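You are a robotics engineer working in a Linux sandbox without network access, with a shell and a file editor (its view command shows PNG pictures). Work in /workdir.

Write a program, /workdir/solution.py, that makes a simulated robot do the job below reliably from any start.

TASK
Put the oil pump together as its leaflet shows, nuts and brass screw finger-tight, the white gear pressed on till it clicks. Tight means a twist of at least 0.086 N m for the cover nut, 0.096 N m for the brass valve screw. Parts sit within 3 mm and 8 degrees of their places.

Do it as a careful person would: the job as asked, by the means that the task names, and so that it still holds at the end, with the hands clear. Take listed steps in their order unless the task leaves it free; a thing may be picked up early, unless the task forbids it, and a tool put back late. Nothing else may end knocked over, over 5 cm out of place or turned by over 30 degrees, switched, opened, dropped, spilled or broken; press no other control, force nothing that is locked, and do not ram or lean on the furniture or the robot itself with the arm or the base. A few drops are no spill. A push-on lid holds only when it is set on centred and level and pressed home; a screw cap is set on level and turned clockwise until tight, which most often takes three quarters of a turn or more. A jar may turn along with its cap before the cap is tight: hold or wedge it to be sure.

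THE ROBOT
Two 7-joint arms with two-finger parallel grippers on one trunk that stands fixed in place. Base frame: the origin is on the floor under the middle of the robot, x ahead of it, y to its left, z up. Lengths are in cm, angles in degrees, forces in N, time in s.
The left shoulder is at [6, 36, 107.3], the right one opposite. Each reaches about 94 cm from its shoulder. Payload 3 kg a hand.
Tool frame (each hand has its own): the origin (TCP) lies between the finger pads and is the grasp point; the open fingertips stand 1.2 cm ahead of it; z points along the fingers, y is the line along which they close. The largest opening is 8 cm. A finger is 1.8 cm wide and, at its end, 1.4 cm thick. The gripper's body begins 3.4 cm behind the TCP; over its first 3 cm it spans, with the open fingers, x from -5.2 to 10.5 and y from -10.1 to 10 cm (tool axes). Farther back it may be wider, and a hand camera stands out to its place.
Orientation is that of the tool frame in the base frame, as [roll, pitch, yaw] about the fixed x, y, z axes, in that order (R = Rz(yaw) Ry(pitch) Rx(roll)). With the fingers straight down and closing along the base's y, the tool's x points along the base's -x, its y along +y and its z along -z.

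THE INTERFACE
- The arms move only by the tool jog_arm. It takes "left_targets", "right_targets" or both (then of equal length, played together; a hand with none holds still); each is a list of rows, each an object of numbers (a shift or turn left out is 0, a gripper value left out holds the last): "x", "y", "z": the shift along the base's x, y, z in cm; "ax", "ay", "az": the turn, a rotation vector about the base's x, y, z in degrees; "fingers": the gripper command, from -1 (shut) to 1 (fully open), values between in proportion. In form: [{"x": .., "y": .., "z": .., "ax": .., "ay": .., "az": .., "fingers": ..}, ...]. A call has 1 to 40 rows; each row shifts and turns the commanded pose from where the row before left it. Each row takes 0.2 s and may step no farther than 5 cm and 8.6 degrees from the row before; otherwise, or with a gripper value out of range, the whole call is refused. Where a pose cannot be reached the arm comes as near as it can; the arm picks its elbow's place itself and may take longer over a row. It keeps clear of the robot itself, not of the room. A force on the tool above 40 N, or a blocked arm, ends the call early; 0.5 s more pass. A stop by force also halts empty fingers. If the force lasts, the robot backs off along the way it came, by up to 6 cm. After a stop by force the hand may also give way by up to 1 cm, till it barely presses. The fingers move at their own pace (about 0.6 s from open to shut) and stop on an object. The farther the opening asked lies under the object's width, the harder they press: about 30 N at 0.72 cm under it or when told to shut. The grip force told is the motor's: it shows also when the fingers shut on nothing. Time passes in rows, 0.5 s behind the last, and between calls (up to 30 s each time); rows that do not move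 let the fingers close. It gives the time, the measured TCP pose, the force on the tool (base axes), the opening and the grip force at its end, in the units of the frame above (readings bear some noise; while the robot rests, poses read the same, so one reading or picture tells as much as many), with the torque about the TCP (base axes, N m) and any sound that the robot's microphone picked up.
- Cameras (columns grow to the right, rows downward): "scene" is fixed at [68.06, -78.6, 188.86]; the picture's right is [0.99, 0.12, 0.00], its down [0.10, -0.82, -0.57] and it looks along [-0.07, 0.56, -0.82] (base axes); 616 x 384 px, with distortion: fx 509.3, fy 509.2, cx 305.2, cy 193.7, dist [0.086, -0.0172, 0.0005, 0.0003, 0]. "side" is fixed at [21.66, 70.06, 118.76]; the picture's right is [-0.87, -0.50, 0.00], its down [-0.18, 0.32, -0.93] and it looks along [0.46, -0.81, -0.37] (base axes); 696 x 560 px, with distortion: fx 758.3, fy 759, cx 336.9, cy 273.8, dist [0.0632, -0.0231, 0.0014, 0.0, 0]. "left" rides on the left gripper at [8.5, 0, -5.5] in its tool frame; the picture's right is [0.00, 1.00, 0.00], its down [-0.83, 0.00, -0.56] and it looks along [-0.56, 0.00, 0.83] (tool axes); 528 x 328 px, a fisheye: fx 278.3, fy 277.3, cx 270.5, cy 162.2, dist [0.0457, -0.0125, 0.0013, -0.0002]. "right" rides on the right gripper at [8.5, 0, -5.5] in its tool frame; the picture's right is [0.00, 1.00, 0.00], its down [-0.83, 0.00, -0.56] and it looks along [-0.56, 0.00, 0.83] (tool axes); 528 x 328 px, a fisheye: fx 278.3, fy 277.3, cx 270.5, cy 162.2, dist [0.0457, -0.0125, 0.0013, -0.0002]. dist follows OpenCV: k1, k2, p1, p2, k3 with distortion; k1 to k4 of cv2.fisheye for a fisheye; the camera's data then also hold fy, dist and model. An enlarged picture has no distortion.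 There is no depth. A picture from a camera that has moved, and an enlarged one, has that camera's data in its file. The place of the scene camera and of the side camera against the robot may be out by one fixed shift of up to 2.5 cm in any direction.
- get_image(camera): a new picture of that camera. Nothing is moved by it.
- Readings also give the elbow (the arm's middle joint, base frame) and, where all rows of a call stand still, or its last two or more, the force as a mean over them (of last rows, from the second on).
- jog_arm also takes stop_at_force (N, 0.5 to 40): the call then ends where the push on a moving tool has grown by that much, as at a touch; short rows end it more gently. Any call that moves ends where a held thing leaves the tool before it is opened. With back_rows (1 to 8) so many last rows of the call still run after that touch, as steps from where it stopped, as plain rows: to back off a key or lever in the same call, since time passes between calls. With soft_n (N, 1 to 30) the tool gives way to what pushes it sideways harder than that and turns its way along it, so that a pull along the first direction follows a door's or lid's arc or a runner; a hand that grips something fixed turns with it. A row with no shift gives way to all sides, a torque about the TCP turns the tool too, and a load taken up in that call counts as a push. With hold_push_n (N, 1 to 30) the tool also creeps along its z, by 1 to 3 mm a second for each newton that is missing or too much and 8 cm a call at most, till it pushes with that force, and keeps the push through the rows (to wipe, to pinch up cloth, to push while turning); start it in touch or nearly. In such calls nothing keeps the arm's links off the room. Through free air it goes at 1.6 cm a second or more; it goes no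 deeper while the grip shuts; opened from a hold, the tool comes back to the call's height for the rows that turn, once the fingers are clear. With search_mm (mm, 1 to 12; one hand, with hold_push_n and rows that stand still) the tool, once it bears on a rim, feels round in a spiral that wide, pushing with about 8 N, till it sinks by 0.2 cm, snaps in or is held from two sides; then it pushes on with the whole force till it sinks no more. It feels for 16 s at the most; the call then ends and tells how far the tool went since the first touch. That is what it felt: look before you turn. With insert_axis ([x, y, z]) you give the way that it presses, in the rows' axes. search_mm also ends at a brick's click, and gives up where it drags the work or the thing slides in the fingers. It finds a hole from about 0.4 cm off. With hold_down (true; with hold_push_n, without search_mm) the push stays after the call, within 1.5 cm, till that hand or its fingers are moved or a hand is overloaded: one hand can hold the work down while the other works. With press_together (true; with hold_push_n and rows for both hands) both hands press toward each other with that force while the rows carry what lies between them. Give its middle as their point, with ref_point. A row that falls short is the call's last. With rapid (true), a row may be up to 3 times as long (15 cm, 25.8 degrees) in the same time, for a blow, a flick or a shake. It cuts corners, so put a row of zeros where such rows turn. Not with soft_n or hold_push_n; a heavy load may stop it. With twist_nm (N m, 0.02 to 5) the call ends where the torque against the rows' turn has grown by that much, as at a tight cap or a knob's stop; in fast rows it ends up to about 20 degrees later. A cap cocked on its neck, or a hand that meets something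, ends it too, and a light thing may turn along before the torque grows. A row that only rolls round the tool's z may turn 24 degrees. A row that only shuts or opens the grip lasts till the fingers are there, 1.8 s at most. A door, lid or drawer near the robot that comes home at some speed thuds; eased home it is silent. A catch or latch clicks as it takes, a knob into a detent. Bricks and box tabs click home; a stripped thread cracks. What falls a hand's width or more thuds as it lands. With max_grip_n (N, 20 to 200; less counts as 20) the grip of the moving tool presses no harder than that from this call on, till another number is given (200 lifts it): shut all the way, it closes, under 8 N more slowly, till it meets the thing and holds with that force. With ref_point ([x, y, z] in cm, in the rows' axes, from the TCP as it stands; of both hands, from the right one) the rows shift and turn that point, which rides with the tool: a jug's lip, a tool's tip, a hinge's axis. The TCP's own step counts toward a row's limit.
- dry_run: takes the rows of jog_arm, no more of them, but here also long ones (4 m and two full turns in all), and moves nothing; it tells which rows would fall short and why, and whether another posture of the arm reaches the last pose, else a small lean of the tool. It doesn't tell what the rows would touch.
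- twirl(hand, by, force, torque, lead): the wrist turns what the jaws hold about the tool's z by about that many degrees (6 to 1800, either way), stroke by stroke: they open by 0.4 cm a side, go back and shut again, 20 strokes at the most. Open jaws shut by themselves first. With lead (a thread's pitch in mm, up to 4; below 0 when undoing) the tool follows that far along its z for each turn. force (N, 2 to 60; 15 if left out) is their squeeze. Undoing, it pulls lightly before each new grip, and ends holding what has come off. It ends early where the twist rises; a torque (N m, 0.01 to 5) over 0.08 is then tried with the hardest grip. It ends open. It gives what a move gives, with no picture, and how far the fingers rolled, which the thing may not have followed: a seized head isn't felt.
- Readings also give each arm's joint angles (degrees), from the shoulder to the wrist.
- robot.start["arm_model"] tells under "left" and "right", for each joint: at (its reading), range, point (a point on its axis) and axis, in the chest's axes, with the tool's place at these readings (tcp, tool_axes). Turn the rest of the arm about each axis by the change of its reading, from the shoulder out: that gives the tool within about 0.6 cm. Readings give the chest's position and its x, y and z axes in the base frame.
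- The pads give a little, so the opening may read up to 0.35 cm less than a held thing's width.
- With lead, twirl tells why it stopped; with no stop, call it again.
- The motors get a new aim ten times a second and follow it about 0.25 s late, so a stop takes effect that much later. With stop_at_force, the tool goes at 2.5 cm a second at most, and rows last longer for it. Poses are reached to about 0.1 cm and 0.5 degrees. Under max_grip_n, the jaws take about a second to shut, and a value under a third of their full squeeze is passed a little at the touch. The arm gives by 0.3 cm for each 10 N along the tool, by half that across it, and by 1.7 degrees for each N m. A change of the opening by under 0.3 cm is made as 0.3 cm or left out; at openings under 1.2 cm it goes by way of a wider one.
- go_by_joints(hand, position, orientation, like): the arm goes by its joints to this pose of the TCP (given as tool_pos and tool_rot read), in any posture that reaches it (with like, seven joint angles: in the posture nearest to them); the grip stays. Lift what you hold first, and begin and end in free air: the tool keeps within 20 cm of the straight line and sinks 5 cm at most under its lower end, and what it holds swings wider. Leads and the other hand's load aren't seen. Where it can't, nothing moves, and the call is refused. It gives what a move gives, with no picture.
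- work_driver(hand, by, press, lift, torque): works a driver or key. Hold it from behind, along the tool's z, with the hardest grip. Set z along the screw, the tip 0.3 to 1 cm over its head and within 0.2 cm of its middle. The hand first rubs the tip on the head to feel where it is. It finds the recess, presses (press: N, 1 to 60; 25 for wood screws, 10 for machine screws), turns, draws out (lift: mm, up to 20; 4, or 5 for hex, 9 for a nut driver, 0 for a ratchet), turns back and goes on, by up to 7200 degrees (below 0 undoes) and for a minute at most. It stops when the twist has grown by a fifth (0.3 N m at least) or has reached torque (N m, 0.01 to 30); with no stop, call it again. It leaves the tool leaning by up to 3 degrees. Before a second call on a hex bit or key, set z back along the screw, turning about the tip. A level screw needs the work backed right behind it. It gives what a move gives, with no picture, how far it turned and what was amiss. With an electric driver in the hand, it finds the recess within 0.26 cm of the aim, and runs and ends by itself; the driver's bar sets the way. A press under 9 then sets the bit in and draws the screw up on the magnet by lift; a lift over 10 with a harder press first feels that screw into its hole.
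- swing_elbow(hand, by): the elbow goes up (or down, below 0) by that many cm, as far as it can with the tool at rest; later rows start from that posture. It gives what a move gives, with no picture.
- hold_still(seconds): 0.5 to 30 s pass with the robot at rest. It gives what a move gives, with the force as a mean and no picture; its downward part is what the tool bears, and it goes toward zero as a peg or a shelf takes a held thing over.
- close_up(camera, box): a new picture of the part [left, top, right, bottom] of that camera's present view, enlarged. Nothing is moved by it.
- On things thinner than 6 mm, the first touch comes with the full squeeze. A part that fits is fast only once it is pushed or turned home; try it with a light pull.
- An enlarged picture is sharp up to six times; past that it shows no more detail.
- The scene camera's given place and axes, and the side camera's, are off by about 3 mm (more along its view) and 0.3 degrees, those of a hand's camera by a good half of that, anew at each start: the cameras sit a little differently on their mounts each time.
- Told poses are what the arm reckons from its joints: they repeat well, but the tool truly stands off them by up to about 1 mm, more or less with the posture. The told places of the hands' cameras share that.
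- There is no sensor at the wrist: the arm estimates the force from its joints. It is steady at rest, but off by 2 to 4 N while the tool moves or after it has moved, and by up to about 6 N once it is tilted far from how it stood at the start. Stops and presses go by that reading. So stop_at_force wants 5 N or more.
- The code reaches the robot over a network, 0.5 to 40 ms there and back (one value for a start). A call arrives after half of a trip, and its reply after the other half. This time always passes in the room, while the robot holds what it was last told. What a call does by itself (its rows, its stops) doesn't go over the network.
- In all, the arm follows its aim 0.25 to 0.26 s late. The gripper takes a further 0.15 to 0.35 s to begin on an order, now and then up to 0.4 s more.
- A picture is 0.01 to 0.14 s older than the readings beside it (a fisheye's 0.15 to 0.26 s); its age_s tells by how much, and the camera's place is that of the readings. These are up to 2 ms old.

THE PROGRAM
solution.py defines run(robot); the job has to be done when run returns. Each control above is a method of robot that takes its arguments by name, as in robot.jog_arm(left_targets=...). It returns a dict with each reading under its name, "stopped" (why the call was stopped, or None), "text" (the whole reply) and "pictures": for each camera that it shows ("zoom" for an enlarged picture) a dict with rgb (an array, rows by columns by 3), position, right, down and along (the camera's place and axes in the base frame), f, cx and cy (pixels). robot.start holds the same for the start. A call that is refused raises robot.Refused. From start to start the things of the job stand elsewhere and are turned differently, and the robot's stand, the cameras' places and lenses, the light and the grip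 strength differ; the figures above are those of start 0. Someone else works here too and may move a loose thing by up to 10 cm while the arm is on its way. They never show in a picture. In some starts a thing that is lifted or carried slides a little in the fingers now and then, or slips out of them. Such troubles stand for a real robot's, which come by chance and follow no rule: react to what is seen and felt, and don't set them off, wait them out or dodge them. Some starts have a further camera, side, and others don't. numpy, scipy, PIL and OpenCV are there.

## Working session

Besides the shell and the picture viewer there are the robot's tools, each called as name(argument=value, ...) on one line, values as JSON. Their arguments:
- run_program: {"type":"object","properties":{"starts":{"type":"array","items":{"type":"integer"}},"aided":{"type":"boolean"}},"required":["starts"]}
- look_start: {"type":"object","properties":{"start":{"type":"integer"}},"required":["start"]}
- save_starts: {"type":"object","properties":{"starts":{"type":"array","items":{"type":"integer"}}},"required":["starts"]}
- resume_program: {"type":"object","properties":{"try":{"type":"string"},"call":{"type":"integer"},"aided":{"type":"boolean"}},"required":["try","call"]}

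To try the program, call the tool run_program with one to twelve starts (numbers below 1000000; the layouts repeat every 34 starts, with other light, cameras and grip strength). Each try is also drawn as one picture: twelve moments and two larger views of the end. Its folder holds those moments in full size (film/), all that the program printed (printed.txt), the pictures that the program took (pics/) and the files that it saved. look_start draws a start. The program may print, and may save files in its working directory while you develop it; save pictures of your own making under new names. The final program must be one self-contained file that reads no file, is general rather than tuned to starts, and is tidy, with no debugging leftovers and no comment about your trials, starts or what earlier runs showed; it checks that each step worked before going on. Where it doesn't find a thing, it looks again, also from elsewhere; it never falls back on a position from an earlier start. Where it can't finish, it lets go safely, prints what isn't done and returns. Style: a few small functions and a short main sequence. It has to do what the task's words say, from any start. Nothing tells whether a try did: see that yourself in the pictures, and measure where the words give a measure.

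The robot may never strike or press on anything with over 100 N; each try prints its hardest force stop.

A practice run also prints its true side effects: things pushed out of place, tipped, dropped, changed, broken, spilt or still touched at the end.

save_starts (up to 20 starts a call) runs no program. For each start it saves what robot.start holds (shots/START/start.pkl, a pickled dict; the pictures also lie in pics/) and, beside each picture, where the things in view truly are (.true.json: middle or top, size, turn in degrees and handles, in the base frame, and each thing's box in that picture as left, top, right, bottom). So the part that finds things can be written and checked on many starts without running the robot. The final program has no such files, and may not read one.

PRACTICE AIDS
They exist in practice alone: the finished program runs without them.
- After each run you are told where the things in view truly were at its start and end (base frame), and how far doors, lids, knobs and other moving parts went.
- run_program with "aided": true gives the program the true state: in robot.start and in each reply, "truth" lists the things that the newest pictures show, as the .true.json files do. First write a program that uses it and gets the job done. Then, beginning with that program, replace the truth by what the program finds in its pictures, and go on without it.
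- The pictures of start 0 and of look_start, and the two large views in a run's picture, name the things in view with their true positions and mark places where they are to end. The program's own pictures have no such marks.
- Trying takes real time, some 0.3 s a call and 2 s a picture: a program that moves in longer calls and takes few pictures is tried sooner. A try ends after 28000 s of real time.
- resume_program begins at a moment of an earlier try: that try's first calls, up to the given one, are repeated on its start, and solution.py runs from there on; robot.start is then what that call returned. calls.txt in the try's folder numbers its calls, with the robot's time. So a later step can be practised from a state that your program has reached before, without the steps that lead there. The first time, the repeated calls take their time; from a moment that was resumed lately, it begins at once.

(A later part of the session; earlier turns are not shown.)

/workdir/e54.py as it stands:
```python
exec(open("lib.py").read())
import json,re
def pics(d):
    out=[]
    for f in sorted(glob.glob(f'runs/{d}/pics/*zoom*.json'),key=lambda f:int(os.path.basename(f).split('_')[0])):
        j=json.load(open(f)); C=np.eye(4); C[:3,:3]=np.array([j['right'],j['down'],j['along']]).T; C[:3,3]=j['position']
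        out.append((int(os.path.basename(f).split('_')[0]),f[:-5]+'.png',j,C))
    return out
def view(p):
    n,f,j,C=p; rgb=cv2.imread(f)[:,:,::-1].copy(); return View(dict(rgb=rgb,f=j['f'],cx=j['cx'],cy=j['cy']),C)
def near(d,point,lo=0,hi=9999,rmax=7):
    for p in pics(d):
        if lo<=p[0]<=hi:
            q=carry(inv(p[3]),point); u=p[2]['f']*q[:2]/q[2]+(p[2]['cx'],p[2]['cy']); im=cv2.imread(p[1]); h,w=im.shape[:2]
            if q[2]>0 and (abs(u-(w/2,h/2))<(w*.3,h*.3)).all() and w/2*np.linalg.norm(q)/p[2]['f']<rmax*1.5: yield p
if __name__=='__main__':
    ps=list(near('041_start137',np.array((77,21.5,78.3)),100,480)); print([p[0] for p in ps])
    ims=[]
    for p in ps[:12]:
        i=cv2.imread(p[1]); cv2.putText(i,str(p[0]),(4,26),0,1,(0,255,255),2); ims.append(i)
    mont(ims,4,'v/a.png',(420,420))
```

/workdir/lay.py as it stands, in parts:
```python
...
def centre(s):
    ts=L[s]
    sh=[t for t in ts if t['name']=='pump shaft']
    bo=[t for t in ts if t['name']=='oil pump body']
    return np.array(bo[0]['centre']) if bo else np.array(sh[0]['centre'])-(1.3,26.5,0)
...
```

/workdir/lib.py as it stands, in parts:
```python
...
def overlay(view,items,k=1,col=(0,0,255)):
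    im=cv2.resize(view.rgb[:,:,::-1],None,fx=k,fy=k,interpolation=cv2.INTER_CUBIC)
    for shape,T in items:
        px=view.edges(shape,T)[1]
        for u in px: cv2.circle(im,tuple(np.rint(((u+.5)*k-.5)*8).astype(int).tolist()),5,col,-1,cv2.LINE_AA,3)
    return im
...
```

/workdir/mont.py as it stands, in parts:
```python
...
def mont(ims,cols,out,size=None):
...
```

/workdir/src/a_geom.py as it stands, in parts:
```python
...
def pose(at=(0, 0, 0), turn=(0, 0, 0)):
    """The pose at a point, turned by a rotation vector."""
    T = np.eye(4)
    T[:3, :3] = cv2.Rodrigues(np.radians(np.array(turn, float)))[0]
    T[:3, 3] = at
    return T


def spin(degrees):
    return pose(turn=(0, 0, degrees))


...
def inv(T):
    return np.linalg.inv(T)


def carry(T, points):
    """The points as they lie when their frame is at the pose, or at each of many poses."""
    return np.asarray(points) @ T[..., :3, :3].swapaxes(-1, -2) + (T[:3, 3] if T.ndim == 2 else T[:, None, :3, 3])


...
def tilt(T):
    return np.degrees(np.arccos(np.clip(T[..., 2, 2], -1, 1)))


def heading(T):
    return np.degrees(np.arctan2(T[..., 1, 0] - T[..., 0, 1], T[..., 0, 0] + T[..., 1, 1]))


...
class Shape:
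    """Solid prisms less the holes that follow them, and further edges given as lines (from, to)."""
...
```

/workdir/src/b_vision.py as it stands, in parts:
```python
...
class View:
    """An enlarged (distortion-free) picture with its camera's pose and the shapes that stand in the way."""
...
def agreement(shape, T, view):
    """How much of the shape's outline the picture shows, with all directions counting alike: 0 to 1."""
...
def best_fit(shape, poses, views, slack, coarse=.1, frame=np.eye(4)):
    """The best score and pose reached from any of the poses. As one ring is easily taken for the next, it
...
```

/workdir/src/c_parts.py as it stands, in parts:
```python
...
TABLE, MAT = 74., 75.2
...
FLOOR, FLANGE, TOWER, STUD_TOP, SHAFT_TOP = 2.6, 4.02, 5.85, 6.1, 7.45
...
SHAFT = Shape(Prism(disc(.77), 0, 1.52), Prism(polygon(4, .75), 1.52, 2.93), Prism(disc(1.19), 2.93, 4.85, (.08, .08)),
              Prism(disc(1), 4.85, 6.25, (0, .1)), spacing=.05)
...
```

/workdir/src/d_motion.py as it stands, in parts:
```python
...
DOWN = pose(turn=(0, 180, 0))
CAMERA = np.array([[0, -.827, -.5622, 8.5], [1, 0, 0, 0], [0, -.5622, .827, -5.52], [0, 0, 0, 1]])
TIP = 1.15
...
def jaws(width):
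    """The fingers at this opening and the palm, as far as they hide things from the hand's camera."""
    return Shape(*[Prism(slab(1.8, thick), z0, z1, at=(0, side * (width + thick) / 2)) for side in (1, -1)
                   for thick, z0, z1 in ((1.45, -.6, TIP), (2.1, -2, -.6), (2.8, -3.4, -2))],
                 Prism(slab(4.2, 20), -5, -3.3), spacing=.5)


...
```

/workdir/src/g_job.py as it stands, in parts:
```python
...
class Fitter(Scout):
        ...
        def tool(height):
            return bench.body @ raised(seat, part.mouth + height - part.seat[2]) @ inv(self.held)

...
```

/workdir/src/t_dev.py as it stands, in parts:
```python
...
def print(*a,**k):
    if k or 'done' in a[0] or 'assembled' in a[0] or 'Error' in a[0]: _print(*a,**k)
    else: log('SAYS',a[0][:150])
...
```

View /workdir/v/a.png

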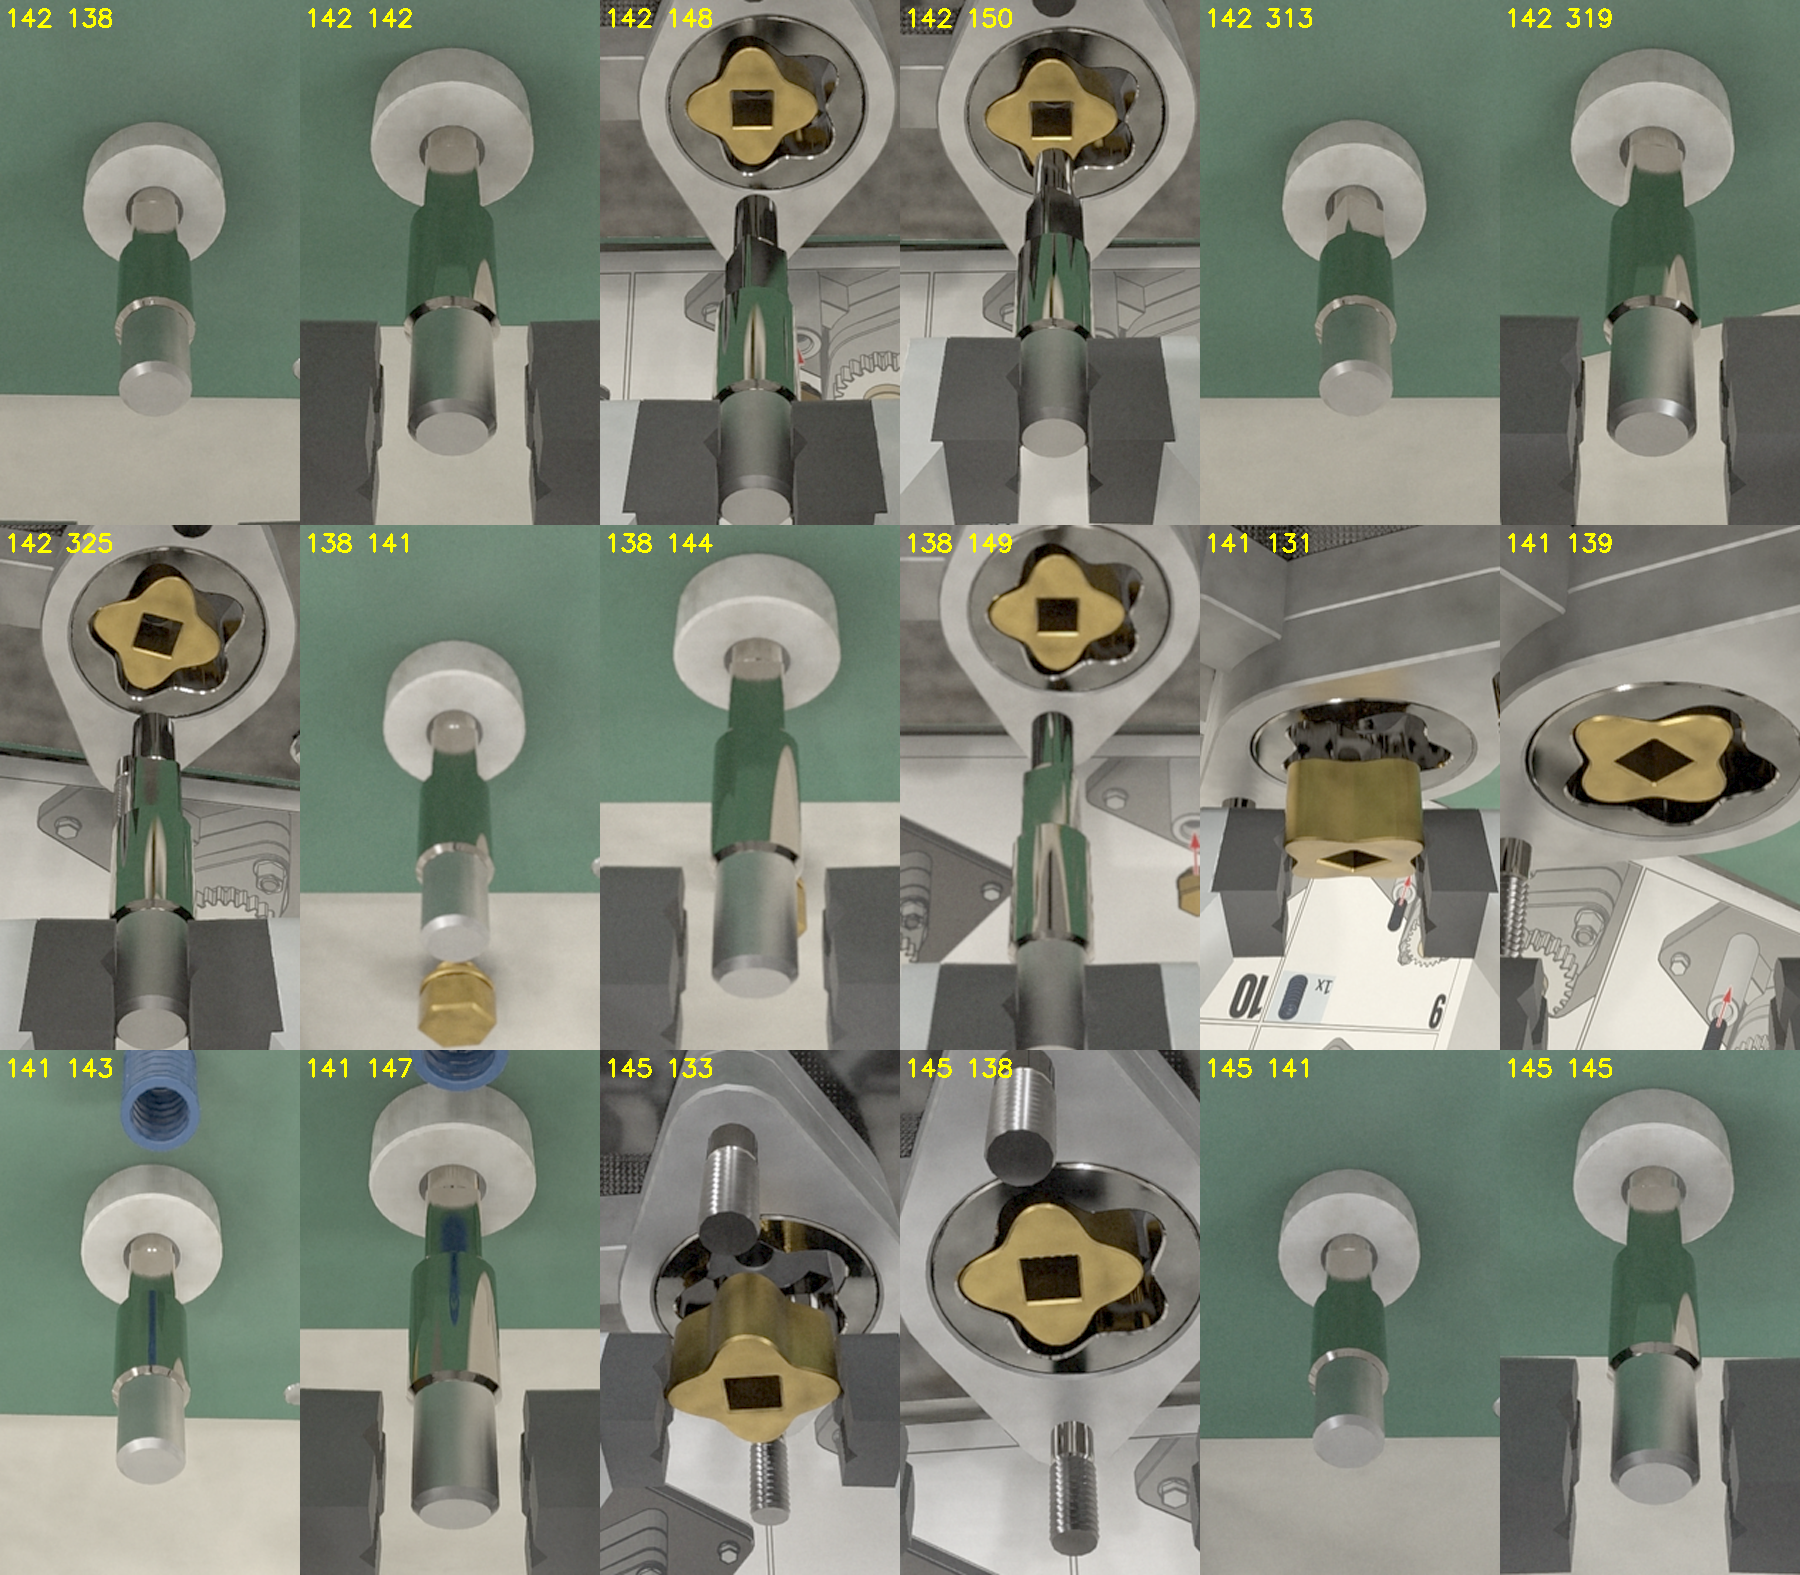

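```bash
cd /workdir && cat src/b_vision.py
```

```text
# ---------------------------------------------------------------- fitting shapes to pictures

def depth(mask):
    """How many pixels each one lies within the mask."""
    return cv2.distanceTransform(np.uint8(mask), cv2.DIST_L2, 3)


class View:
    """An enlarged (distortion-free) picture with its camera's pose and the shapes that stand in the way."""

    def __init__(self, picture, camera, covers=()):
        self.camera = camera
        self.f, self.centre = picture['f'], np.array([picture['cx'], picture['cy']])
        self.rgb, self.covers = picture['rgb'], list(covers)

    @lru_cache(4)
    def gradients(self):
        smooth = cv2.GaussianBlur(np.sqrt(self.rgb.astype(np.float32) + 6), (0, 0), .9)
        return [cv2.Sobel(smooth, -1, *d, scale=1 / 8) for d in ((1, 0), (0, 1))]

    @property
    def eye(self):
        return self.camera[:3, 3]

    def pixels(self, points):
        p = (points - self.eye) @ self.camera[:3, :3]
        return self.f * p[..., :2] / p[..., 2:] + self.centre

    def point(self, pixel, z):
        """The point at height z that is seen at this pixel."""
        ray = self.camera[:3, :3] @ np.r_[(pixel - self.centre) / self.f, 1]
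        return self.eye + ray * (z - self.eye[2]) / ray[2]

    def sample(self, image, points):
        return cv2.remap(image, self.pixels(points).astype(np.float32), None, cv2.INTER_LINEAR)

    def scale(self, point):
        """Pixels to the centimetre at this point."""
        return self.f / np.linalg.norm(point - self.eye)

    def sees(self, points):
        pixels = self.pixels(points)
        seen = ((pixels > 3) & (pixels < np.array(self.rgb.shape[1::-1]) - 4)).all(1)
        seen &= (points - self.eye) @ self.camera[:3, 2] > 0
        rays = unit(points - self.eye)
        for shape, T in self.covers:
            way = carry(T, shape.middle) - self.eye
            behind = seen & ((rays @ way) ** 2 > way @ way - shape.radius ** 2)
            if behind.any():
                back = inv(T)
                seen[behind] = ~shape.hides(carry(back, points[behind]), carry(back, self.eye))
        return seen

    def edges(self, shape, T, stride=1, whole=False):
        """The points of the shape's visible edges, their pixels and their normals in the picture."""
        edges = shape.edges(carry(inv(T), self.eye), stride)
        points, tangents = carry(T, edges[:, :3]), edges[:, 3:] @ T[:3, :3].T
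        pixels = self.pixels(points)
        along = unit(self.pixels(points + .01 * tangents) - pixels)
        seen = slice(None) if whole else self.sees(points)
        return points[seen], pixels[seen], along[seen, ::-1] * (1, -1)

    def shows(self, shape, T):
        """The share of the shape's edges that nothing else hides."""
        return self.sees(self.edges(shape, T, whole=True)[0]).mean()

    def patch(self, shape, T):
        """The pixels within the shape's outer bounds."""
        mask, points = np.zeros(self.rgb.shape[:2], np.uint8), carry(T, shape.rims[:, :3])
        if ((points - self.eye) @ self.camera[:3, 2]).min() > 1:
            cv2.fillConvexPoly(mask, cv2.convexHull(self.pixels(points).astype(np.int32)), 1)
        return mask > 0

    def outline(self, shape, T):
        """The pixels within a millimetre of the shape's visible edges."""
        mask, radius = np.zeros(self.rgb.shape[:2], np.uint8), int(.1 * self.scale(T[:3, 3])) + 1
        for pixel in self.edges(shape, T, whole=True)[1].clip(-99, 9999).astype(int).tolist():
            cv2.circle(mask, pixel, radius, 1, -1)
        return mask > 0

    def tint(self, shape, T):
        r, g, b = self.rgb[self.patch(shape, T)].T + 4.
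        blue, brass = (b > 1.5 * r) & (b > 1.23 * g), np.minimum(r, g) > 1.4 * b
        shares = {'blue': blue.mean(), 'brass': brass.mean(), None: .36}
        return max(shares, key=shares.get)

    def tensor(self):
        gx, gy = self.gradients()
        return [(a * b).sum(2) for a, b in ((gx, gx), (gy, gy), (gx, gy))]

    @cached_property
    def gaps(self):
        """For each of eight directions, how far each pixel is from an edge that runs that way."""
        xx, yy, xy = self.tensor()
        angle, steep = np.arctan2(2 * xy, xx - yy) / 2, np.sqrt(xx + yy) * 100
        least = max(10, 2.5 * np.median(steep))
        slopes = [(steep * part(angle)).astype(np.int16) for part in (np.cos, np.sin)]
        lines = cv2.Canny(*slopes, least, 1.6 * least, L2gradient=True) > 0
        others = [~lines | (np.abs(wrap(np.degrees(angle) - k * 22.5, 180)) > 20) for k in range(8)]
        return np.uint8([depth(other).clip(0, 255).round() for other in others])

    def corners(self, blur):
        """How strongly edges of different directions meet near each pixel."""
        xx, yy, xy = (cv2.GaussianBlur(t, (0, 0), blur) for t in self.tensor())
        return np.sqrt(((xx + yy) / 2 - np.hypot((xx - yy) / 2, xy)).clip(0))

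    def crossings(self, pixels, normals, reach):
        """The offsets and strengths of the picture's edges that cross each normal."""
        s = np.arange(-int(reach) - 2, int(reach) + 3, dtype=float)
        at = (pixels[:, None] + s[:, None] * normals[:, None]).astype(np.float32)
        gx, gy = (cv2.remap(g, at, None, cv2.INTER_LINEAR) for g in self.gradients())
        nx, ny = normals[:, :1, None], normals[:, 1:, None]
        across, along = np.linalg.norm(gx * nx + gy * ny, axis=2), np.linalg.norm(gx * ny - gy * nx, axis=2)
        a, g, b = across[:, :-2], across[:, 1:-1], across[:, 2:]
        peak = (g > a) & (g >= b) & (g > 2 * along[:, 1:-1])
        return s[1:-1] + peak * .5 * (a - b) / np.minimum(a - 2 * g + b, -1e-6), peak * g ** 2 / (g ** 2 + .15 ** 2)


def agreement(shape, T, view):
    """How much of the shape's outline the picture shows, with all directions counting alike: 0 to 1."""
    _, pixels, normals = view.edges(shape, T)
    if len(pixels) < 5:
        return 0
    offsets, strengths = view.crossings(pixels, normals, 4)
    hits = (strengths * np.exp(-.5 * (offsets / 1.3) ** 2)).max(1)
    direction = (np.degrees(np.arctan2(*normals.T)) // 30).astype(int) % 6
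    weights = 1 / (np.bincount(direction)[direction] + .03 * len(hits))
    return hits @ weights / max(weights.sum(), 2.2) * len(hits) / (len(hits) + 20)


def pulls(offsets, strengths, moved, width):
    """Where the nearby edges draw each outline point, and how surely."""
    w = strengths * np.exp(-.5 * ((offsets - moved[:, None]) / width) ** 2)
    total = w.sum(1)
    return (w * offsets).sum(1) / (total + 1e-9), total / (total + .15)


def refine(shape, T, views, slack, coarse=.1, frame=np.eye(4)):
    """Slides the shape onto the pictures' edges, which at first draw it from about coarse (cm). It may
    stray from its pose by about slack: cm along and degrees about the frame's x, y and z."""
    prior, axes, firmness = T, frame[:3, :3], np.diag(1 / np.array(slack, float) ** 2)
    for blur in [coarse / 2 ** k for k in range(5) if coarse / 2 ** k > .02] + [0]:
        rows = []
        for view in views:
            points, pixels, normals = view.edges(shape, T, 2 if blur > .04 else 1)
            if len(points):
                width = max(blur * view.scale(T[:3, 3]), .9)
                moves = [np.tile(a, (len(points), 1)) for a in axes.T]
                moves += [np.radians(np.cross(a, points - T[:3, 3])) for a in axes.T]
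                J = np.stack([((view.pixels(points + .01 * m) - pixels) * normals).sum(1) * 100 for m in moves], 1)
                rows.append((J, width, *view.crossings(pixels, normals, 3 * width)))
        strayed, step = np.r_[T[:3, 3] - prior[:3, 3], turn_between(prior, T)].reshape(2, 3) @ axes, np.zeros(6)
        for _ in range(8):
            A, b = firmness.copy(), -firmness @ strayed.ravel()
            for J, width, offsets, strengths in rows:
                aim, sure = pulls(offsets, strengths, J @ step, width)
                weighted = J.T * sure / (10 * width ** 2)
                A, b = A + weighted @ J, b + weighted @ aim
            step = np.linalg.solve(A, b)
        T = pose(T[:3, 3] + axes @ step[:3], axes @ step[3:]) @ pose(-T[:3, 3]) @ T
    return T


def best_fit(shape, poses, views, slack, coarse=.1, frame=np.eye(4)):
    """The best score and pose reached from any of the poses. As one ring is easily taken for the next, it
    also tries from just above and below in the last picture."""
    def best(starts, blur, bonus):
        fits = [refine(shape, T, views, slack, blur, frame) for T in starts]
        return max(((np.mean([agreement(shape, T, v) for v in views]) + bonus, T) for T in fits), key=lambda f: f[0])

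    first = best(poses, coarse, 0)
    down, normal = views[-1].camera[:3, 1], frame[:3, 2]
    shift = .18 * unit(down - normal * (normal @ down))
    return max(first, best([poses[0], pose(shift) @ first[1], pose(-shift) @ first[1]], .04, -.03), key=lambda f: f[0])


def search(shape, poses, view, reach, blur, taken=()):
    """Shifts the shape across the picture from each pose, by up to reach, heedless of the edges within the
    masks of what is taken already. Gives the best places first."""
    scale = view.scale(poses[0][:3, 3])
    step = max(1, int(blur * scale))
    n = int(reach * scale / step) + 1
    near = np.exp(-.5 * (view.gaps[:, ::step, ::step] / (blur * scale)) ** 2)
    for mask in taken:
        near[:, mask[::step, ::step]] = .2
    near = np.pad(near, ((0, 0), (2 * n, 2 * n), (2 * n, 2 * n)), constant_values=.2)
    windows = np.lib.stride_tricks.sliding_window_view(near, (2 * n + 1, 2 * n + 1), (1, 2))
    found = []
    for T in poses:
        _, pixels, normals = view.edges(shape, T, len(shape.rims) // 250 + 1, whole=True)
        column, row = (np.rint(pixels / step).astype(int) + n).clip(0, np.array(windows.shape[2:0:-1]) - 1).T
        direction = np.rint(np.degrees(np.arctan2(normals[:, 1], normals[:, 0])) / 22.5).astype(int) % 8
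        scores = windows[direction, row, column].mean(0)
        shift = (np.array(np.unravel_index(scores.argmax(), scores.shape))[::-1] - n) * step
        middle = carry(T, shape.middle)
        found.append((scores.max(), pose(view.point(view.pixels(middle) + shift, middle[2]) - middle) @ T))
    return [T for _, T in sorted(found, key=lambda f: -f[0])]
```

```bash
cd /workdir && cat lib.py | head -40; cat src/a_geom.py
```

```text
import os; os.environ['OMP_NUM_THREADS']='1'; os.environ['OPENBLAS_NUM_THREADS']='1'
import pickle,glob,time,sys
for _p in os.environ.get('SRC','a_geom b_vision c_parts c2_list d_motion e_bench f_plan g_job').split(): exec(open(f'/workdir/src/{_p}.py').read())
np.set_printoptions(precision=3, suppress=True, linewidth=170)
from mont import mont
def load(f):
    d=pickle.load(open(f,'rb'))
    if 'png' in d: d['rgb']=cv2.imdecode(d['png'],1)
    v=View(d,d['camera']); v.d=d; return v
def overlay(view,items,k=1,col=(0,0,255)):
    im=cv2.resize(view.rgb[:,:,::-1],None,fx=k,fy=k,interpolation=cv2.INTER_CUBIC)
    for shape,T in items:
        px=view.edges(shape,T)[1]
        for u in px: cv2.circle(im,tuple(np.rint(((u+.5)*k-.5)*8).astype(int).tolist()),5,col,-1,cv2.LINE_AA,3)
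    return im
def P(T): return '%s yaw %.1f tilt %.1f'%(T[:3,3].round(2),heading(T),tilt(T))
def ortho(view,z,x0,x1,y0,y1,k):
    X,Y=np.meshgrid(np.arange(x1,x0,-1/k),np.arange(y1,y0,-1/k),indexing='ij')
    px=view.pixels(np.stack([X,Y,np.full_like(X,z)],-1)).astype(np.float32)
    return cv2.remap(view.rgb[:,:,::-1].copy(),px,None,cv2.INTER_CUBIC)
"""Puts the oil pump together, step by step as its leaflet shows.

The hand cameras find the parts by fitting their shapes to enlarged pictures. Each part is lined up by sight, lowered
by touch and seen to be on its seat. The gear is pressed on till it clicks; the nuts and the screw are turned till
they spread the jaws. After any trouble the bench is looked over anew and the step is tried again.
"""
from contextlib import suppress
from dataclasses import dataclass
from functools import cached_property, lru_cache
from itertools import product

import cv2
import numpy as np
from scipy.ndimage import maximum_filter1d
from scipy.spatial.transform import Rotation

# ---------------------------------------------------------------- poses (4 x 4, cm and degrees)

UP = np.array([0., 0., 1.])


def pose(at=(0, 0, 0), turn=(0, 0, 0)):
    """The pose at a point, turned by a rotation vector."""
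    T = np.eye(4)
    T[:3, :3] = cv2.Rodrigues(np.radians(np.array(turn, float)))[0]
    T[:3, 3] = at
    return T


def spin(degrees):
    return pose(turn=(0, 0, degrees))


def raised(T, by):
    return pose((0, 0, by)) @ T


def inv(T):
    return np.linalg.inv(T)


def carry(T, points):
    """The points as they lie when their frame is at the pose, or at each of many poses."""
    return np.asarray(points) @ T[..., :3, :3].swapaxes(-1, -2) + (T[:3, 3] if T.ndim == 2 else T[:, None, :3, 3])


def turn_between(A, B):
    """The rotation vector, in base axes, that turns A into B."""
    return Rotation.from_matrix(B[:3, :3] @ A[:3, :3].T).as_rotvec(degrees=True)


def apart(A, B):
    """How far two poses differ, in cm; twenty degrees count as one."""
    return np.linalg.norm(A[:3, 3] - B[:3, 3]) + np.linalg.norm(turn_between(A, B)) / 20


def tilt(T):
    return np.degrees(np.arccos(np.clip(T[..., 2, 2], -1, 1)))


def heading(T):
    return np.degrees(np.arctan2(T[..., 1, 0] - T[..., 0, 1], T[..., 0, 0] + T[..., 1, 1]))


def wrap(degrees, period=360):
    return (degrees + period / 2) % period - period / 2


def unit(v):
    return v / np.maximum(np.linalg.norm(v, axis=-1, keepdims=True), 1e-9)


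def lattice(*axes):
    return np.stack(np.meshgrid(*axes, indexing='ij'), -1)


# ---------------------------------------------------------------- shapes, built of bevelled prisms

ANGLES = np.radians(np.arange(360))
RAYS = np.stack([np.cos(ANGLES), np.sin(ANGLES)], 1)


def disc(diameter):
    return np.full(360, diameter / 2)


def polygon(sides, across_flats):
    """A regular polygon with a flat facing x."""
    return across_flats / 2 / np.cos(wrap(ANGLES, 2 * np.pi / sides))


def hull(*circles):
    """The convex hull of circles (x, y, radius)."""
    support = np.max([RAYS @ (x, y) + r for x, y, r in circles], 0)
    return np.min(support / np.maximum(RAYS @ RAYS.T, 1e-6), 1)


def slab(x, y, corner=0.):
    return hull(*[(i * (x / 2 - corner), j * (y / 2 - corner), corner) for i in (-1, 1) for j in (-1, 1)])


def lobed(count, *harmonics):
    """An outline with one of its lobes toward x."""
    return sum(a * np.cos(k * count * ANGLES) for k, a in enumerate(harmonics))


class Prism:
    """An outline (its radius at each degree) drawn out along z: a solid, or a hole in the solids."""

    def __init__(self, radii, z0, z1, bevel=(0, 0), at=(0, 0), hole=False):
        self.radii, self.z0, self.z1, self.bevel, self.hole = radii, z0, z1, bevel, hole
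        self.at = np.array(at, float)
        self.outline = radii[:, None] * RAYS + self.at
        self.tangent = unit(np.roll(self.outline, -1, 0) - np.roll(self.outline, 1, 0))
        self.normal = self.tangent[:, ::-1] * (1, -1)
        self.slant = (-1 if hole else 1) / np.maximum((self.normal * RAYS).sum(1), .5)

    def contains(self, p, slack):
        inside = (p[:, 2] > self.z0 - slack) & (p[:, 2] < self.z1 + slack)
        if inside.any():
            x, y, z = (p[inside] - (*self.at, 0)).T
            i = np.rint(np.degrees(np.arctan2(y, x))).astype(int) % 360
            cut = np.maximum(np.maximum(self.z0 + self.bevel[0] - z, z - self.z1 + self.bevel[1]), 0)
            slant = self.slant[i]
            inside[inside] = np.sqrt(x * x + y * y) < self.radii[i] - cut * slant + slack * np.abs(slant)
        return inside

    def rims(self, spacing):
        """Points and tangents along the edges of both ends."""
        run = np.cumsum(np.linalg.norm(self.outline - np.roll(self.outline, 1, 0), axis=1))
        i = np.unique(np.searchsorted(run, np.arange(0, run[-1], spacing)))
        low, high = self.bevel
        for z, cut in sorted({(self.z0, low), (self.z0 + low, 0), (self.z1 - high, 0), (self.z1, high)}):
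            xy = self.outline[i] - (cut * self.slant[i])[:, None] * RAYS[i]
            yield np.c_[xy, np.full(len(i), z), self.tangent[i], np.zeros(len(i))]

    def flanks(self, eye, spacing):
        """Points and tangents along the lines where the side turns away from the eye."""
        facing = np.einsum('ij,ij->i', eye[:2] - self.outline, self.normal) > 0
        z = np.arange(self.z0 + self.bevel[0] + spacing / 2, self.z1 - self.bevel[1], spacing)
        for x, y in self.outline[1:][facing[1:] != facing[:-1]]:
            yield z[:, None] * (0, 0, 1, 0, 0, 0) + (x, y, 0, 0, 0, 1)


class Shape:
    """Solid prisms less the holes that follow them, and further edges given as lines (from, to)."""

    def __init__(self, *prisms, spacing=.1, lines=()):
        self.prisms, self.spacing = prisms, spacing
        rims = [rim for p in prisms for rim in p.rims(spacing)]
        for a, b in np.array(lines, float):
            count = int(np.linalg.norm(b - a) / spacing) + 1
            rims.append(np.c_[np.linspace(a, b, count), np.tile(unit(b - a), (count, 1))])
        self.rims = np.concatenate(rims)
        self.box = np.array([self.rims[:, :3].min(0), self.rims[:, :3].max(0)])
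        self.middle, self.size = self.box.mean(0), np.ptp(self.box, axis=0).max()
        self.radius = np.linalg.norm(self.box[1] - self.middle)

    def contains(self, points, slack=-.012):
        inside = np.zeros(len(points), bool)
        for p in self.prisms:
            if p.hole:
                inside[inside] = ~p.contains(points[inside], -slack)
            else:
                inside |= p.contains(points, slack)
        return inside

    def hides(self, points, eye):
        way = unit(eye - points) + 1e-9
        walls = (self.box[:, None] - points) / way
        near, far = walls.min(0).max(1).clip(.04), walls.max(0).min(1)
        hidden = near < far
        if hidden.any():
            steps = near[hidden, None] + (far - near)[hidden, None] * (np.arange(14) / 13) ** 2
            rays = points[hidden, None] + way[hidden, None] * steps[..., None]
            hidden[hidden] = self.contains(rays.reshape(-1, 3)).reshape(-1, 14).any(1)
        return hidden

    def edges(self, eye, stride=1):
        """The edge points and tangents seen from the eye, all in the shape's own frame."""
        flanks = [line for p in self.prisms for line in p.flanks(eye, self.spacing)]
        edges = np.concatenate([self.rims] + flanks)[::stride]
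        return edges[~self.hides(edges[:, :3], eye)]


class Assembly:
    """Shapes that are fixed to each other, each given with its pose."""

    def __init__(self, members):
        self.members = members

    def edges(self, eye, stride=1):
        found = []
        for shape, T in self.members:
            edges = shape.edges(carry(inv(T), eye), stride)
            edges = np.c_[carry(T, edges[:, :3]), edges[:, 3:] @ T[:3, :3].T]
            for other, C in self.members:
                if C is not T:
                    edges = edges[~other.hides(carry(inv(C), edges[:, :3]), carry(inv(C), eye))]
            found.append(edges)
        return np.concatenate(found)
```

```bash
cd /workdir && cat > e60.py <<'E'
import sys
exec(open("e54.py").read().split("\nif __name__")[0])
from multiprocessing import Pool
SQ=Shape(SHAFT.prisms[1],spacing=.02)
def job(D):
    PS=pics(D); out=[]; ims=[]
    held=[]
    for a,b,c in zip(PS,PS[1:],PS[2:]):
        Ts=[p[3]@inv(CAMERA) for p in(a,b,c)]; z=[T[2,3] for T in Ts]
        if abs(z[0]-88.95)<.35 and abs(z[0]-z[1]-1.8)<.4 and abs(z[1]-z[2]-1.1)<.4: held.append((a,b,c))
    for trio in held[:1]+held[3:4]:
      for k,p in enumerate(trio):
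        v=view(p); tool=p[3]@inv(CAMERA); v.covers=[(jaws(1.),tool)]
        tip=carry(tool,(0,0,TIP)); G=[pose((tip[0]+dx,tip[1],MAT+FLANGE+(3.5,1.7,.6)[k])) for dx in(-.6,-.3,0,.3,.6)]
        s,T=best_fit(SHAFT,G,[v],(.3,.3,.05,3,1,.5),.2)
        T=T@spin(-heading(T)); v.covers.append((SHAFT,T))
        A=range(-42,45,6)
        c1=[agreement(SHAFT,T@spin(a),View(dict(rgb=v.rgb,f=v.f,cx=v.centre[0],cy=v.centre[1]),v.camera,v.covers[:1])) for a in A]
        c2=[]
        for a in A:
            v.covers[1]=(SHAFT,T@spin(a)); c2.append(agreement(SQ,T@spin(a),v))
        out.append('%s %d s=%.2f yaw %.0f | whole %d +%.2f | sq %d +%.2f: %s'%(D[-3:],p[0],s,heading(tool@DOWN),A[np.argmax(c1)],max(c1)-c1[7],A[np.argmax(c2)],max(c2)-c2[7],' '.join('%2.0f'%(100*c) for c in c2)))
        v.covers=v.covers[:1]; i=overlay(v,[(SHAFT,T@spin(A[np.argmax(c2)]))]); ims.append(i)
    return out,ims
if __name__=='__main__':
    Ds=[f'041_start{n}' for n in range(133,141)]+[f'042_start{n}' for n in range(141,149)]
    R=Pool(8).map(job,Ds)
    for o,_ in R: print('\n'.join(o))
    mont([i for _,ims in R for i in ims[:1]],6,'v/a.png',(330,330))
E
time python3 e60.py
```

```text
133 176 s=0.50 yaw -0 | whole 0 +0.00 | sq 0 +0.00: 10  9 13 13 15 30 42 42 36 29 23 17 12  8 10
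133 178 s=0.51 yaw -0 | whole 0 +0.00 | sq -6 +0.01: 11 10  8 14 22 39 51 50 46 32 22 17 11  9  9
133 180 s=0.55 yaw -0 | whole 0 +0.00 | sq 0 +0.00: 15 14 16 20 24 41 56 57 51 39 21 18 12 13 14
134 156 s=0.57 yaw 0 | whole 0 +0.00 | sq 0 +0.00: 14 12 12 12 17 32 45 51 49 32 22 19 14 18 17
134 158 s=0.57 yaw -0 | whole 0 +0.00 | sq 0 +0.00: 20 12 10 14 17 29 43 58 49 31 18 14 11 12 17
134 160 s=0.48 yaw -0 | whole 6 +0.00 | sq 6 +0.00: 12 14 10  9 16 34 46 49 50 29 14 15 15 11 12
135 157 s=0.55 yaw 0 | whole 0 +0.00 | sq 0 +0.00: 25 24 22 20 18 29 47 53 46 32 22 19 19 21 23
135 159 s=0.56 yaw 0 | whole 0 +0.00 | sq 0 +0.00:  9  8 10 11 18 29 43 65 57 34 19 10  7  9  9
135 161 s=0.57 yaw 0 | whole 0 +0.00 | sq 0 +0.00: 14 13 16 18 23 35 52 62 54 38 22 15  8 11 12
136 168 s=0.59 yaw -0 | whole 0 +0.00 | sq 0 +0.00: 14 10  8 12 18 30 43 59 44 29 17 11  7  6  8
136 170 s=0.55 yaw 0 | whole 0 +0.00 | sq 0 +0.00: 18 15 17 20 24 36 50 61 49 32 24 20 16 16 15
136 172 s=0.48 yaw 0 | whole -6 +0.01 | sq -6 +0.00:  6  7  7  8 19 39 53 53 51 35 18 11 10  8  6

138 149 s=0.45 yaw -0 | whole 18 +0.02 | sq 12 +0.14: 18 22 28 33 34 31 21 27 28 41 39 31 21 19 20
138 151 s=0.47 yaw -1 | whole 0 +0.00 | sq 6 +0.03: 18 21 20 27 32 38 29 39 42 36 21 22 22 22 25
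138 153 s=0.44 yaw -2 | whole 0 +0.00 | sq -6 +0.01: 18 21 23 30 38 45 48 48 43 31 19 24 24 21 20
139 149 s=0.52 yaw -10 | whole 6 +0.01 | sq 6 +0.06: 30 32 35 37 41 36 37 39 45 34 29 28 28 30 29
139 151 s=0.51 yaw -11 | whole 0 +0.00 | sq 0 +0.00: 14 21 34 42 36 30 36 51 48 36 24 14 13 12 13
139 153 s=0.51 yaw -11 | whole 0 +0.00 | sq 0 +0.00: 23 22 27 35 26 27 40 52 43 31 19 16 19 21 18
140 147 s=0.58 yaw 0 | whole 0 +0.00 | sq 0 +0.00: 18 17 21 22 30 32 49 59 50 30 26 27 21 21 18
140 149 s=0.58 yaw 0 | whole 0 +0.00 | sq 0 +0.00: 13 16 19 19 25 30 49 65 53 36 28 19 16 14 14
140 151 s=0.55 yaw 0 | whole 0 +0.00 | sq 0 +0.00: 14 11 13 15 20 33 48 50 50 31 19 17 16 19 15
141 152 s=0.61 yaw -0 | whole 0 +0.00 | sq 0 +0.00: 14 13 11 13 20 34 53 55 49 31 23 18 12  8 12
141 155 s=0.54 yaw 0 | whole 0 +0.00 | sq 0 +0.00: 20 11 11 13 19 37 49 58 50 31 15  9 12 10 14
141 157 s=0.52 yaw -0 | whole 0 +0.00 | sq 0 +0.00: 12 12 13 16 19 40 50 52 50 39 25 15 13 11 11
142 148 s=0.49 yaw -0 | whole -24 +0.03 | sq -24 +0.26: 37 39 47 55 47 34 30 29 17 17 26 31 39 36 37
142 150 s=0.48 yaw 0 | whole -12 +0.04 | sq 42 +0.19: 42 36 31 27 35 44 40 27 21 21 32 41 39 38 46
142 152 s=0.44 yaw 0 | whole -18 +0.04 | sq -24 +0.21: 28 30 37 39 39 33 27 18 16 25 32 32 37 34 30
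142 325 s=0.52 yaw 10 | whole 0 +0.00 | sq 12 +0.03: 23 26 27 26 33 31 40 45 37 48 35 39 46 33 25
142 327 s=0.56 yaw 11 | whole 6 +0.00 | sq 0 +0.00: 13 14 10  9 12 21 32 48 48 43 31 28 25 16 16
142 329 s=0.55 yaw 10 | whole 6 +0.01 | sq 6 +0.07: 13 15 13 15 17 26 33 40 47 37 31 28 19 16 15
143 182 s=0.42 yaw 20 | whole 0 +0.00 | sq 6 +0.07: 39 34 37 34 31 35 38 42 49 34 29 21 18 33 38
143 184 s=0.42 yaw 20 | whole 0 +0.00 | sq 6 +0.05: 24 21 27 24 19 24 26 33 38 27 19 17 27 27 26
143 186 s=0.41 yaw 19 | whole 6 +0.01 | sq 6 +0.05: 25 25 23 25 26 33 39 50 55 36 19 20 33 36 31
144 516 s=0.53 yaw -1 | whole 0 +0.00 | sq 0 +0.00: 13 11  9  8 19 35 41 53 50 29 19 10  6  8 11
144 519 s=0.51 yaw -0 | whole 0 +0.00 | sq 0 +0.00: 16 11 10 15 23 35 43 63 50 26 14  9 10 12 14
144 521 s=0.46 yaw -1 | whole 0 +0.00 | sq 0 +0.00: 17 16 15 15 23 42 49 51 49 30 14 11 12 13 15
145 150 s=0.57 yaw 0 | whole 0 +0.00 | sq 0 +0.00: 13 12 12 10 17 31 48 52 50 32 18 15 11 10 12
145 152 s=0.52 yaw 1 | whole 0 +0.00 | sq 0 +0.00: 12 12 11 11 21 38 54 58 50 39 24 12  7  9 11
145 154 s=0.56 yaw 0 | whole 0 +0.00 | sq 0 +0.00: 14 11 15 17 27 38 55 58 55 39 24 20 12 13 13
146 243 s=0.50 yaw -20 | whole 0 +0.00 | sq 6 +0.01: 33 36 37 28 33 32 38 43 43 36 35 30 25 27 31
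146 245 s=0.45 yaw -21 | whole 6 +0.00 | sq 12 +0.06: 38 34 24 17 29 27 27 35 39 40 34 31 28 28 32
146 247 s=0.47 yaw -21 | whole 0 +0.00 | sq 0 +0.00: 31 24 26 35 39 33 40 43 38 35 33 32 30 28 32
147 149 s=0.54 yaw -0 | whole 6 +0.00 | sq 6 +0.09: 13 14 17 16 30 41 47 44 54 33 19 13 15 16 19
147 151 s=0.54 yaw -0 | whole 0 +0.00 | sq 6 +0.06: 17 15 13 24 34 41 40 47 54 37 25 19 15 15 12
147 153 s=0.48 yaw -0 | whole 0 +0.00 | sq -6 +0.06:  8  8  9 12 29 52 63 57 47 35 25 19 15 16 11
148 152 s=0.58 yaw -0 | whole 0 +0.00 | sq 0 +0.00: 12 11  9 15 19 25 50 57 41 28 20 11  7 10 11
148 154 s=0.55 yaw 0 | whole 0 +0.00 | sq 0 +0.00: 12 15 13 12 19 32 52 64 52 35 23 16 11 10 11
148 156 s=0.54 yaw 0 | whole -6 +0.00 | sq -6 +0.02: 12 13 14 18 24 35 55 54 43 37 31 19 13 11 12
real	0m12.943s
user	0m23.156s
sys	0m0.586s
```

```bash
cd /workdir && cat > e61.py <<'E'
import sys
exec(open("e54.py").read().split("\nif __name__")[0])
# close pictures only (tool low), in order
D=sys.argv[1]; lo,hi=int(sys.argv[2]),int(sys.argv[3]); zmax=float(sys.argv[4]); ims=[]
for p in pics(D):
    T=p[3]@inv(CAMERA)
    if lo<=p[0]<=hi and T[2,3]<zmax:
        i=cv2.imread(p[1]); i=cv2.resize(i,(400,400*i.shape[0]//i.shape[1])); cv2.putText(i,str(p[0]),(4,26),0,1,(0,255,255),2); ims.append(i); print(p[0],T[:3,3].round(2),'yaw %.1f tilt %.1f'%(heading(T@DOWN),tilt(T@DOWN)))
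mont(ims[:24],6,'v/a.png',(330,330))
E
python3 e61.py 042_start146 262 520 90
```

```text
265 [80.66 -9.07 87.04] yaw 20.0 tilt 5.4
267 [80.54 -9.15 85.21] yaw 20.4 tilt 5.4
269 [80.54 -9.23 84.08] yaw 20.4 tilt 5.4
278 [80.62 -9.08 84.36] yaw 19.9 tilt 5.4
283 [ 77.34 -29.45  80.68] yaw 13.1 tilt 0.0
286 [ 77.29 -29.41  76.69] yaw 13.6 tilt 0.8
290 [77.11 -9.16 86.25] yaw 20.0 tilt 0.8
292 [77.   -9.17 84.5 ] yaw 20.5 tilt 1.0
294 [76.98 -9.2  83.36] yaw 20.5 tilt 0.7
306 [77.08 -9.12 86.32] yaw -10.0 tilt 0.0
308 [77.08 -9.08 83.85] yaw -9.5 tilt 0.5
322 [77.14 -9.09 82.28] yaw 19.8 tilt 0.0
335 [77.06 -9.16 82.24] yaw 19.8 tilt 0.0
348 [77.11 -9.3  82.12] yaw 19.7 tilt 0.7
361 [77.06 -9.22 81.99] yaw 20.0 tilt 0.0
376 [77.05 -9.21 81.78] yaw 20.3 tilt 0.0
388 [77.05 -9.22 81.81] yaw 19.6 tilt 0.7
399 [76.9  -9.18 81.65] yaw 20.0 tilt 0.0
406 [77.08 -9.25 81.6 ] yaw 19.8 tilt 0.0
414 [76.99 -9.22 81.59] yaw 20.2 tilt 0.0
420 [77.01 -9.22 81.64] yaw -0.6 tilt 0.1
426 [76.87 -9.16 84.54] yaw -20.8 tilt 0.5
431 [ 92.05 -38.08  79.52] yaw 29.7 tilt 34.8
434 [ 91.96 -38.23  75.62] yaw 31.5 tilt 34.6
508 [86.08 -4.97 84.64] yaw 14.8 tilt 19.9
511 [ 92.39 -37.77  86.58] yaw 0.1 tilt 20.1
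514 [ 92.39 -37.8   86.63] yaw 0.0 tilt 19.8
519 [87.25  8.98 83.33] yaw -14.7 tilt 19.7
```

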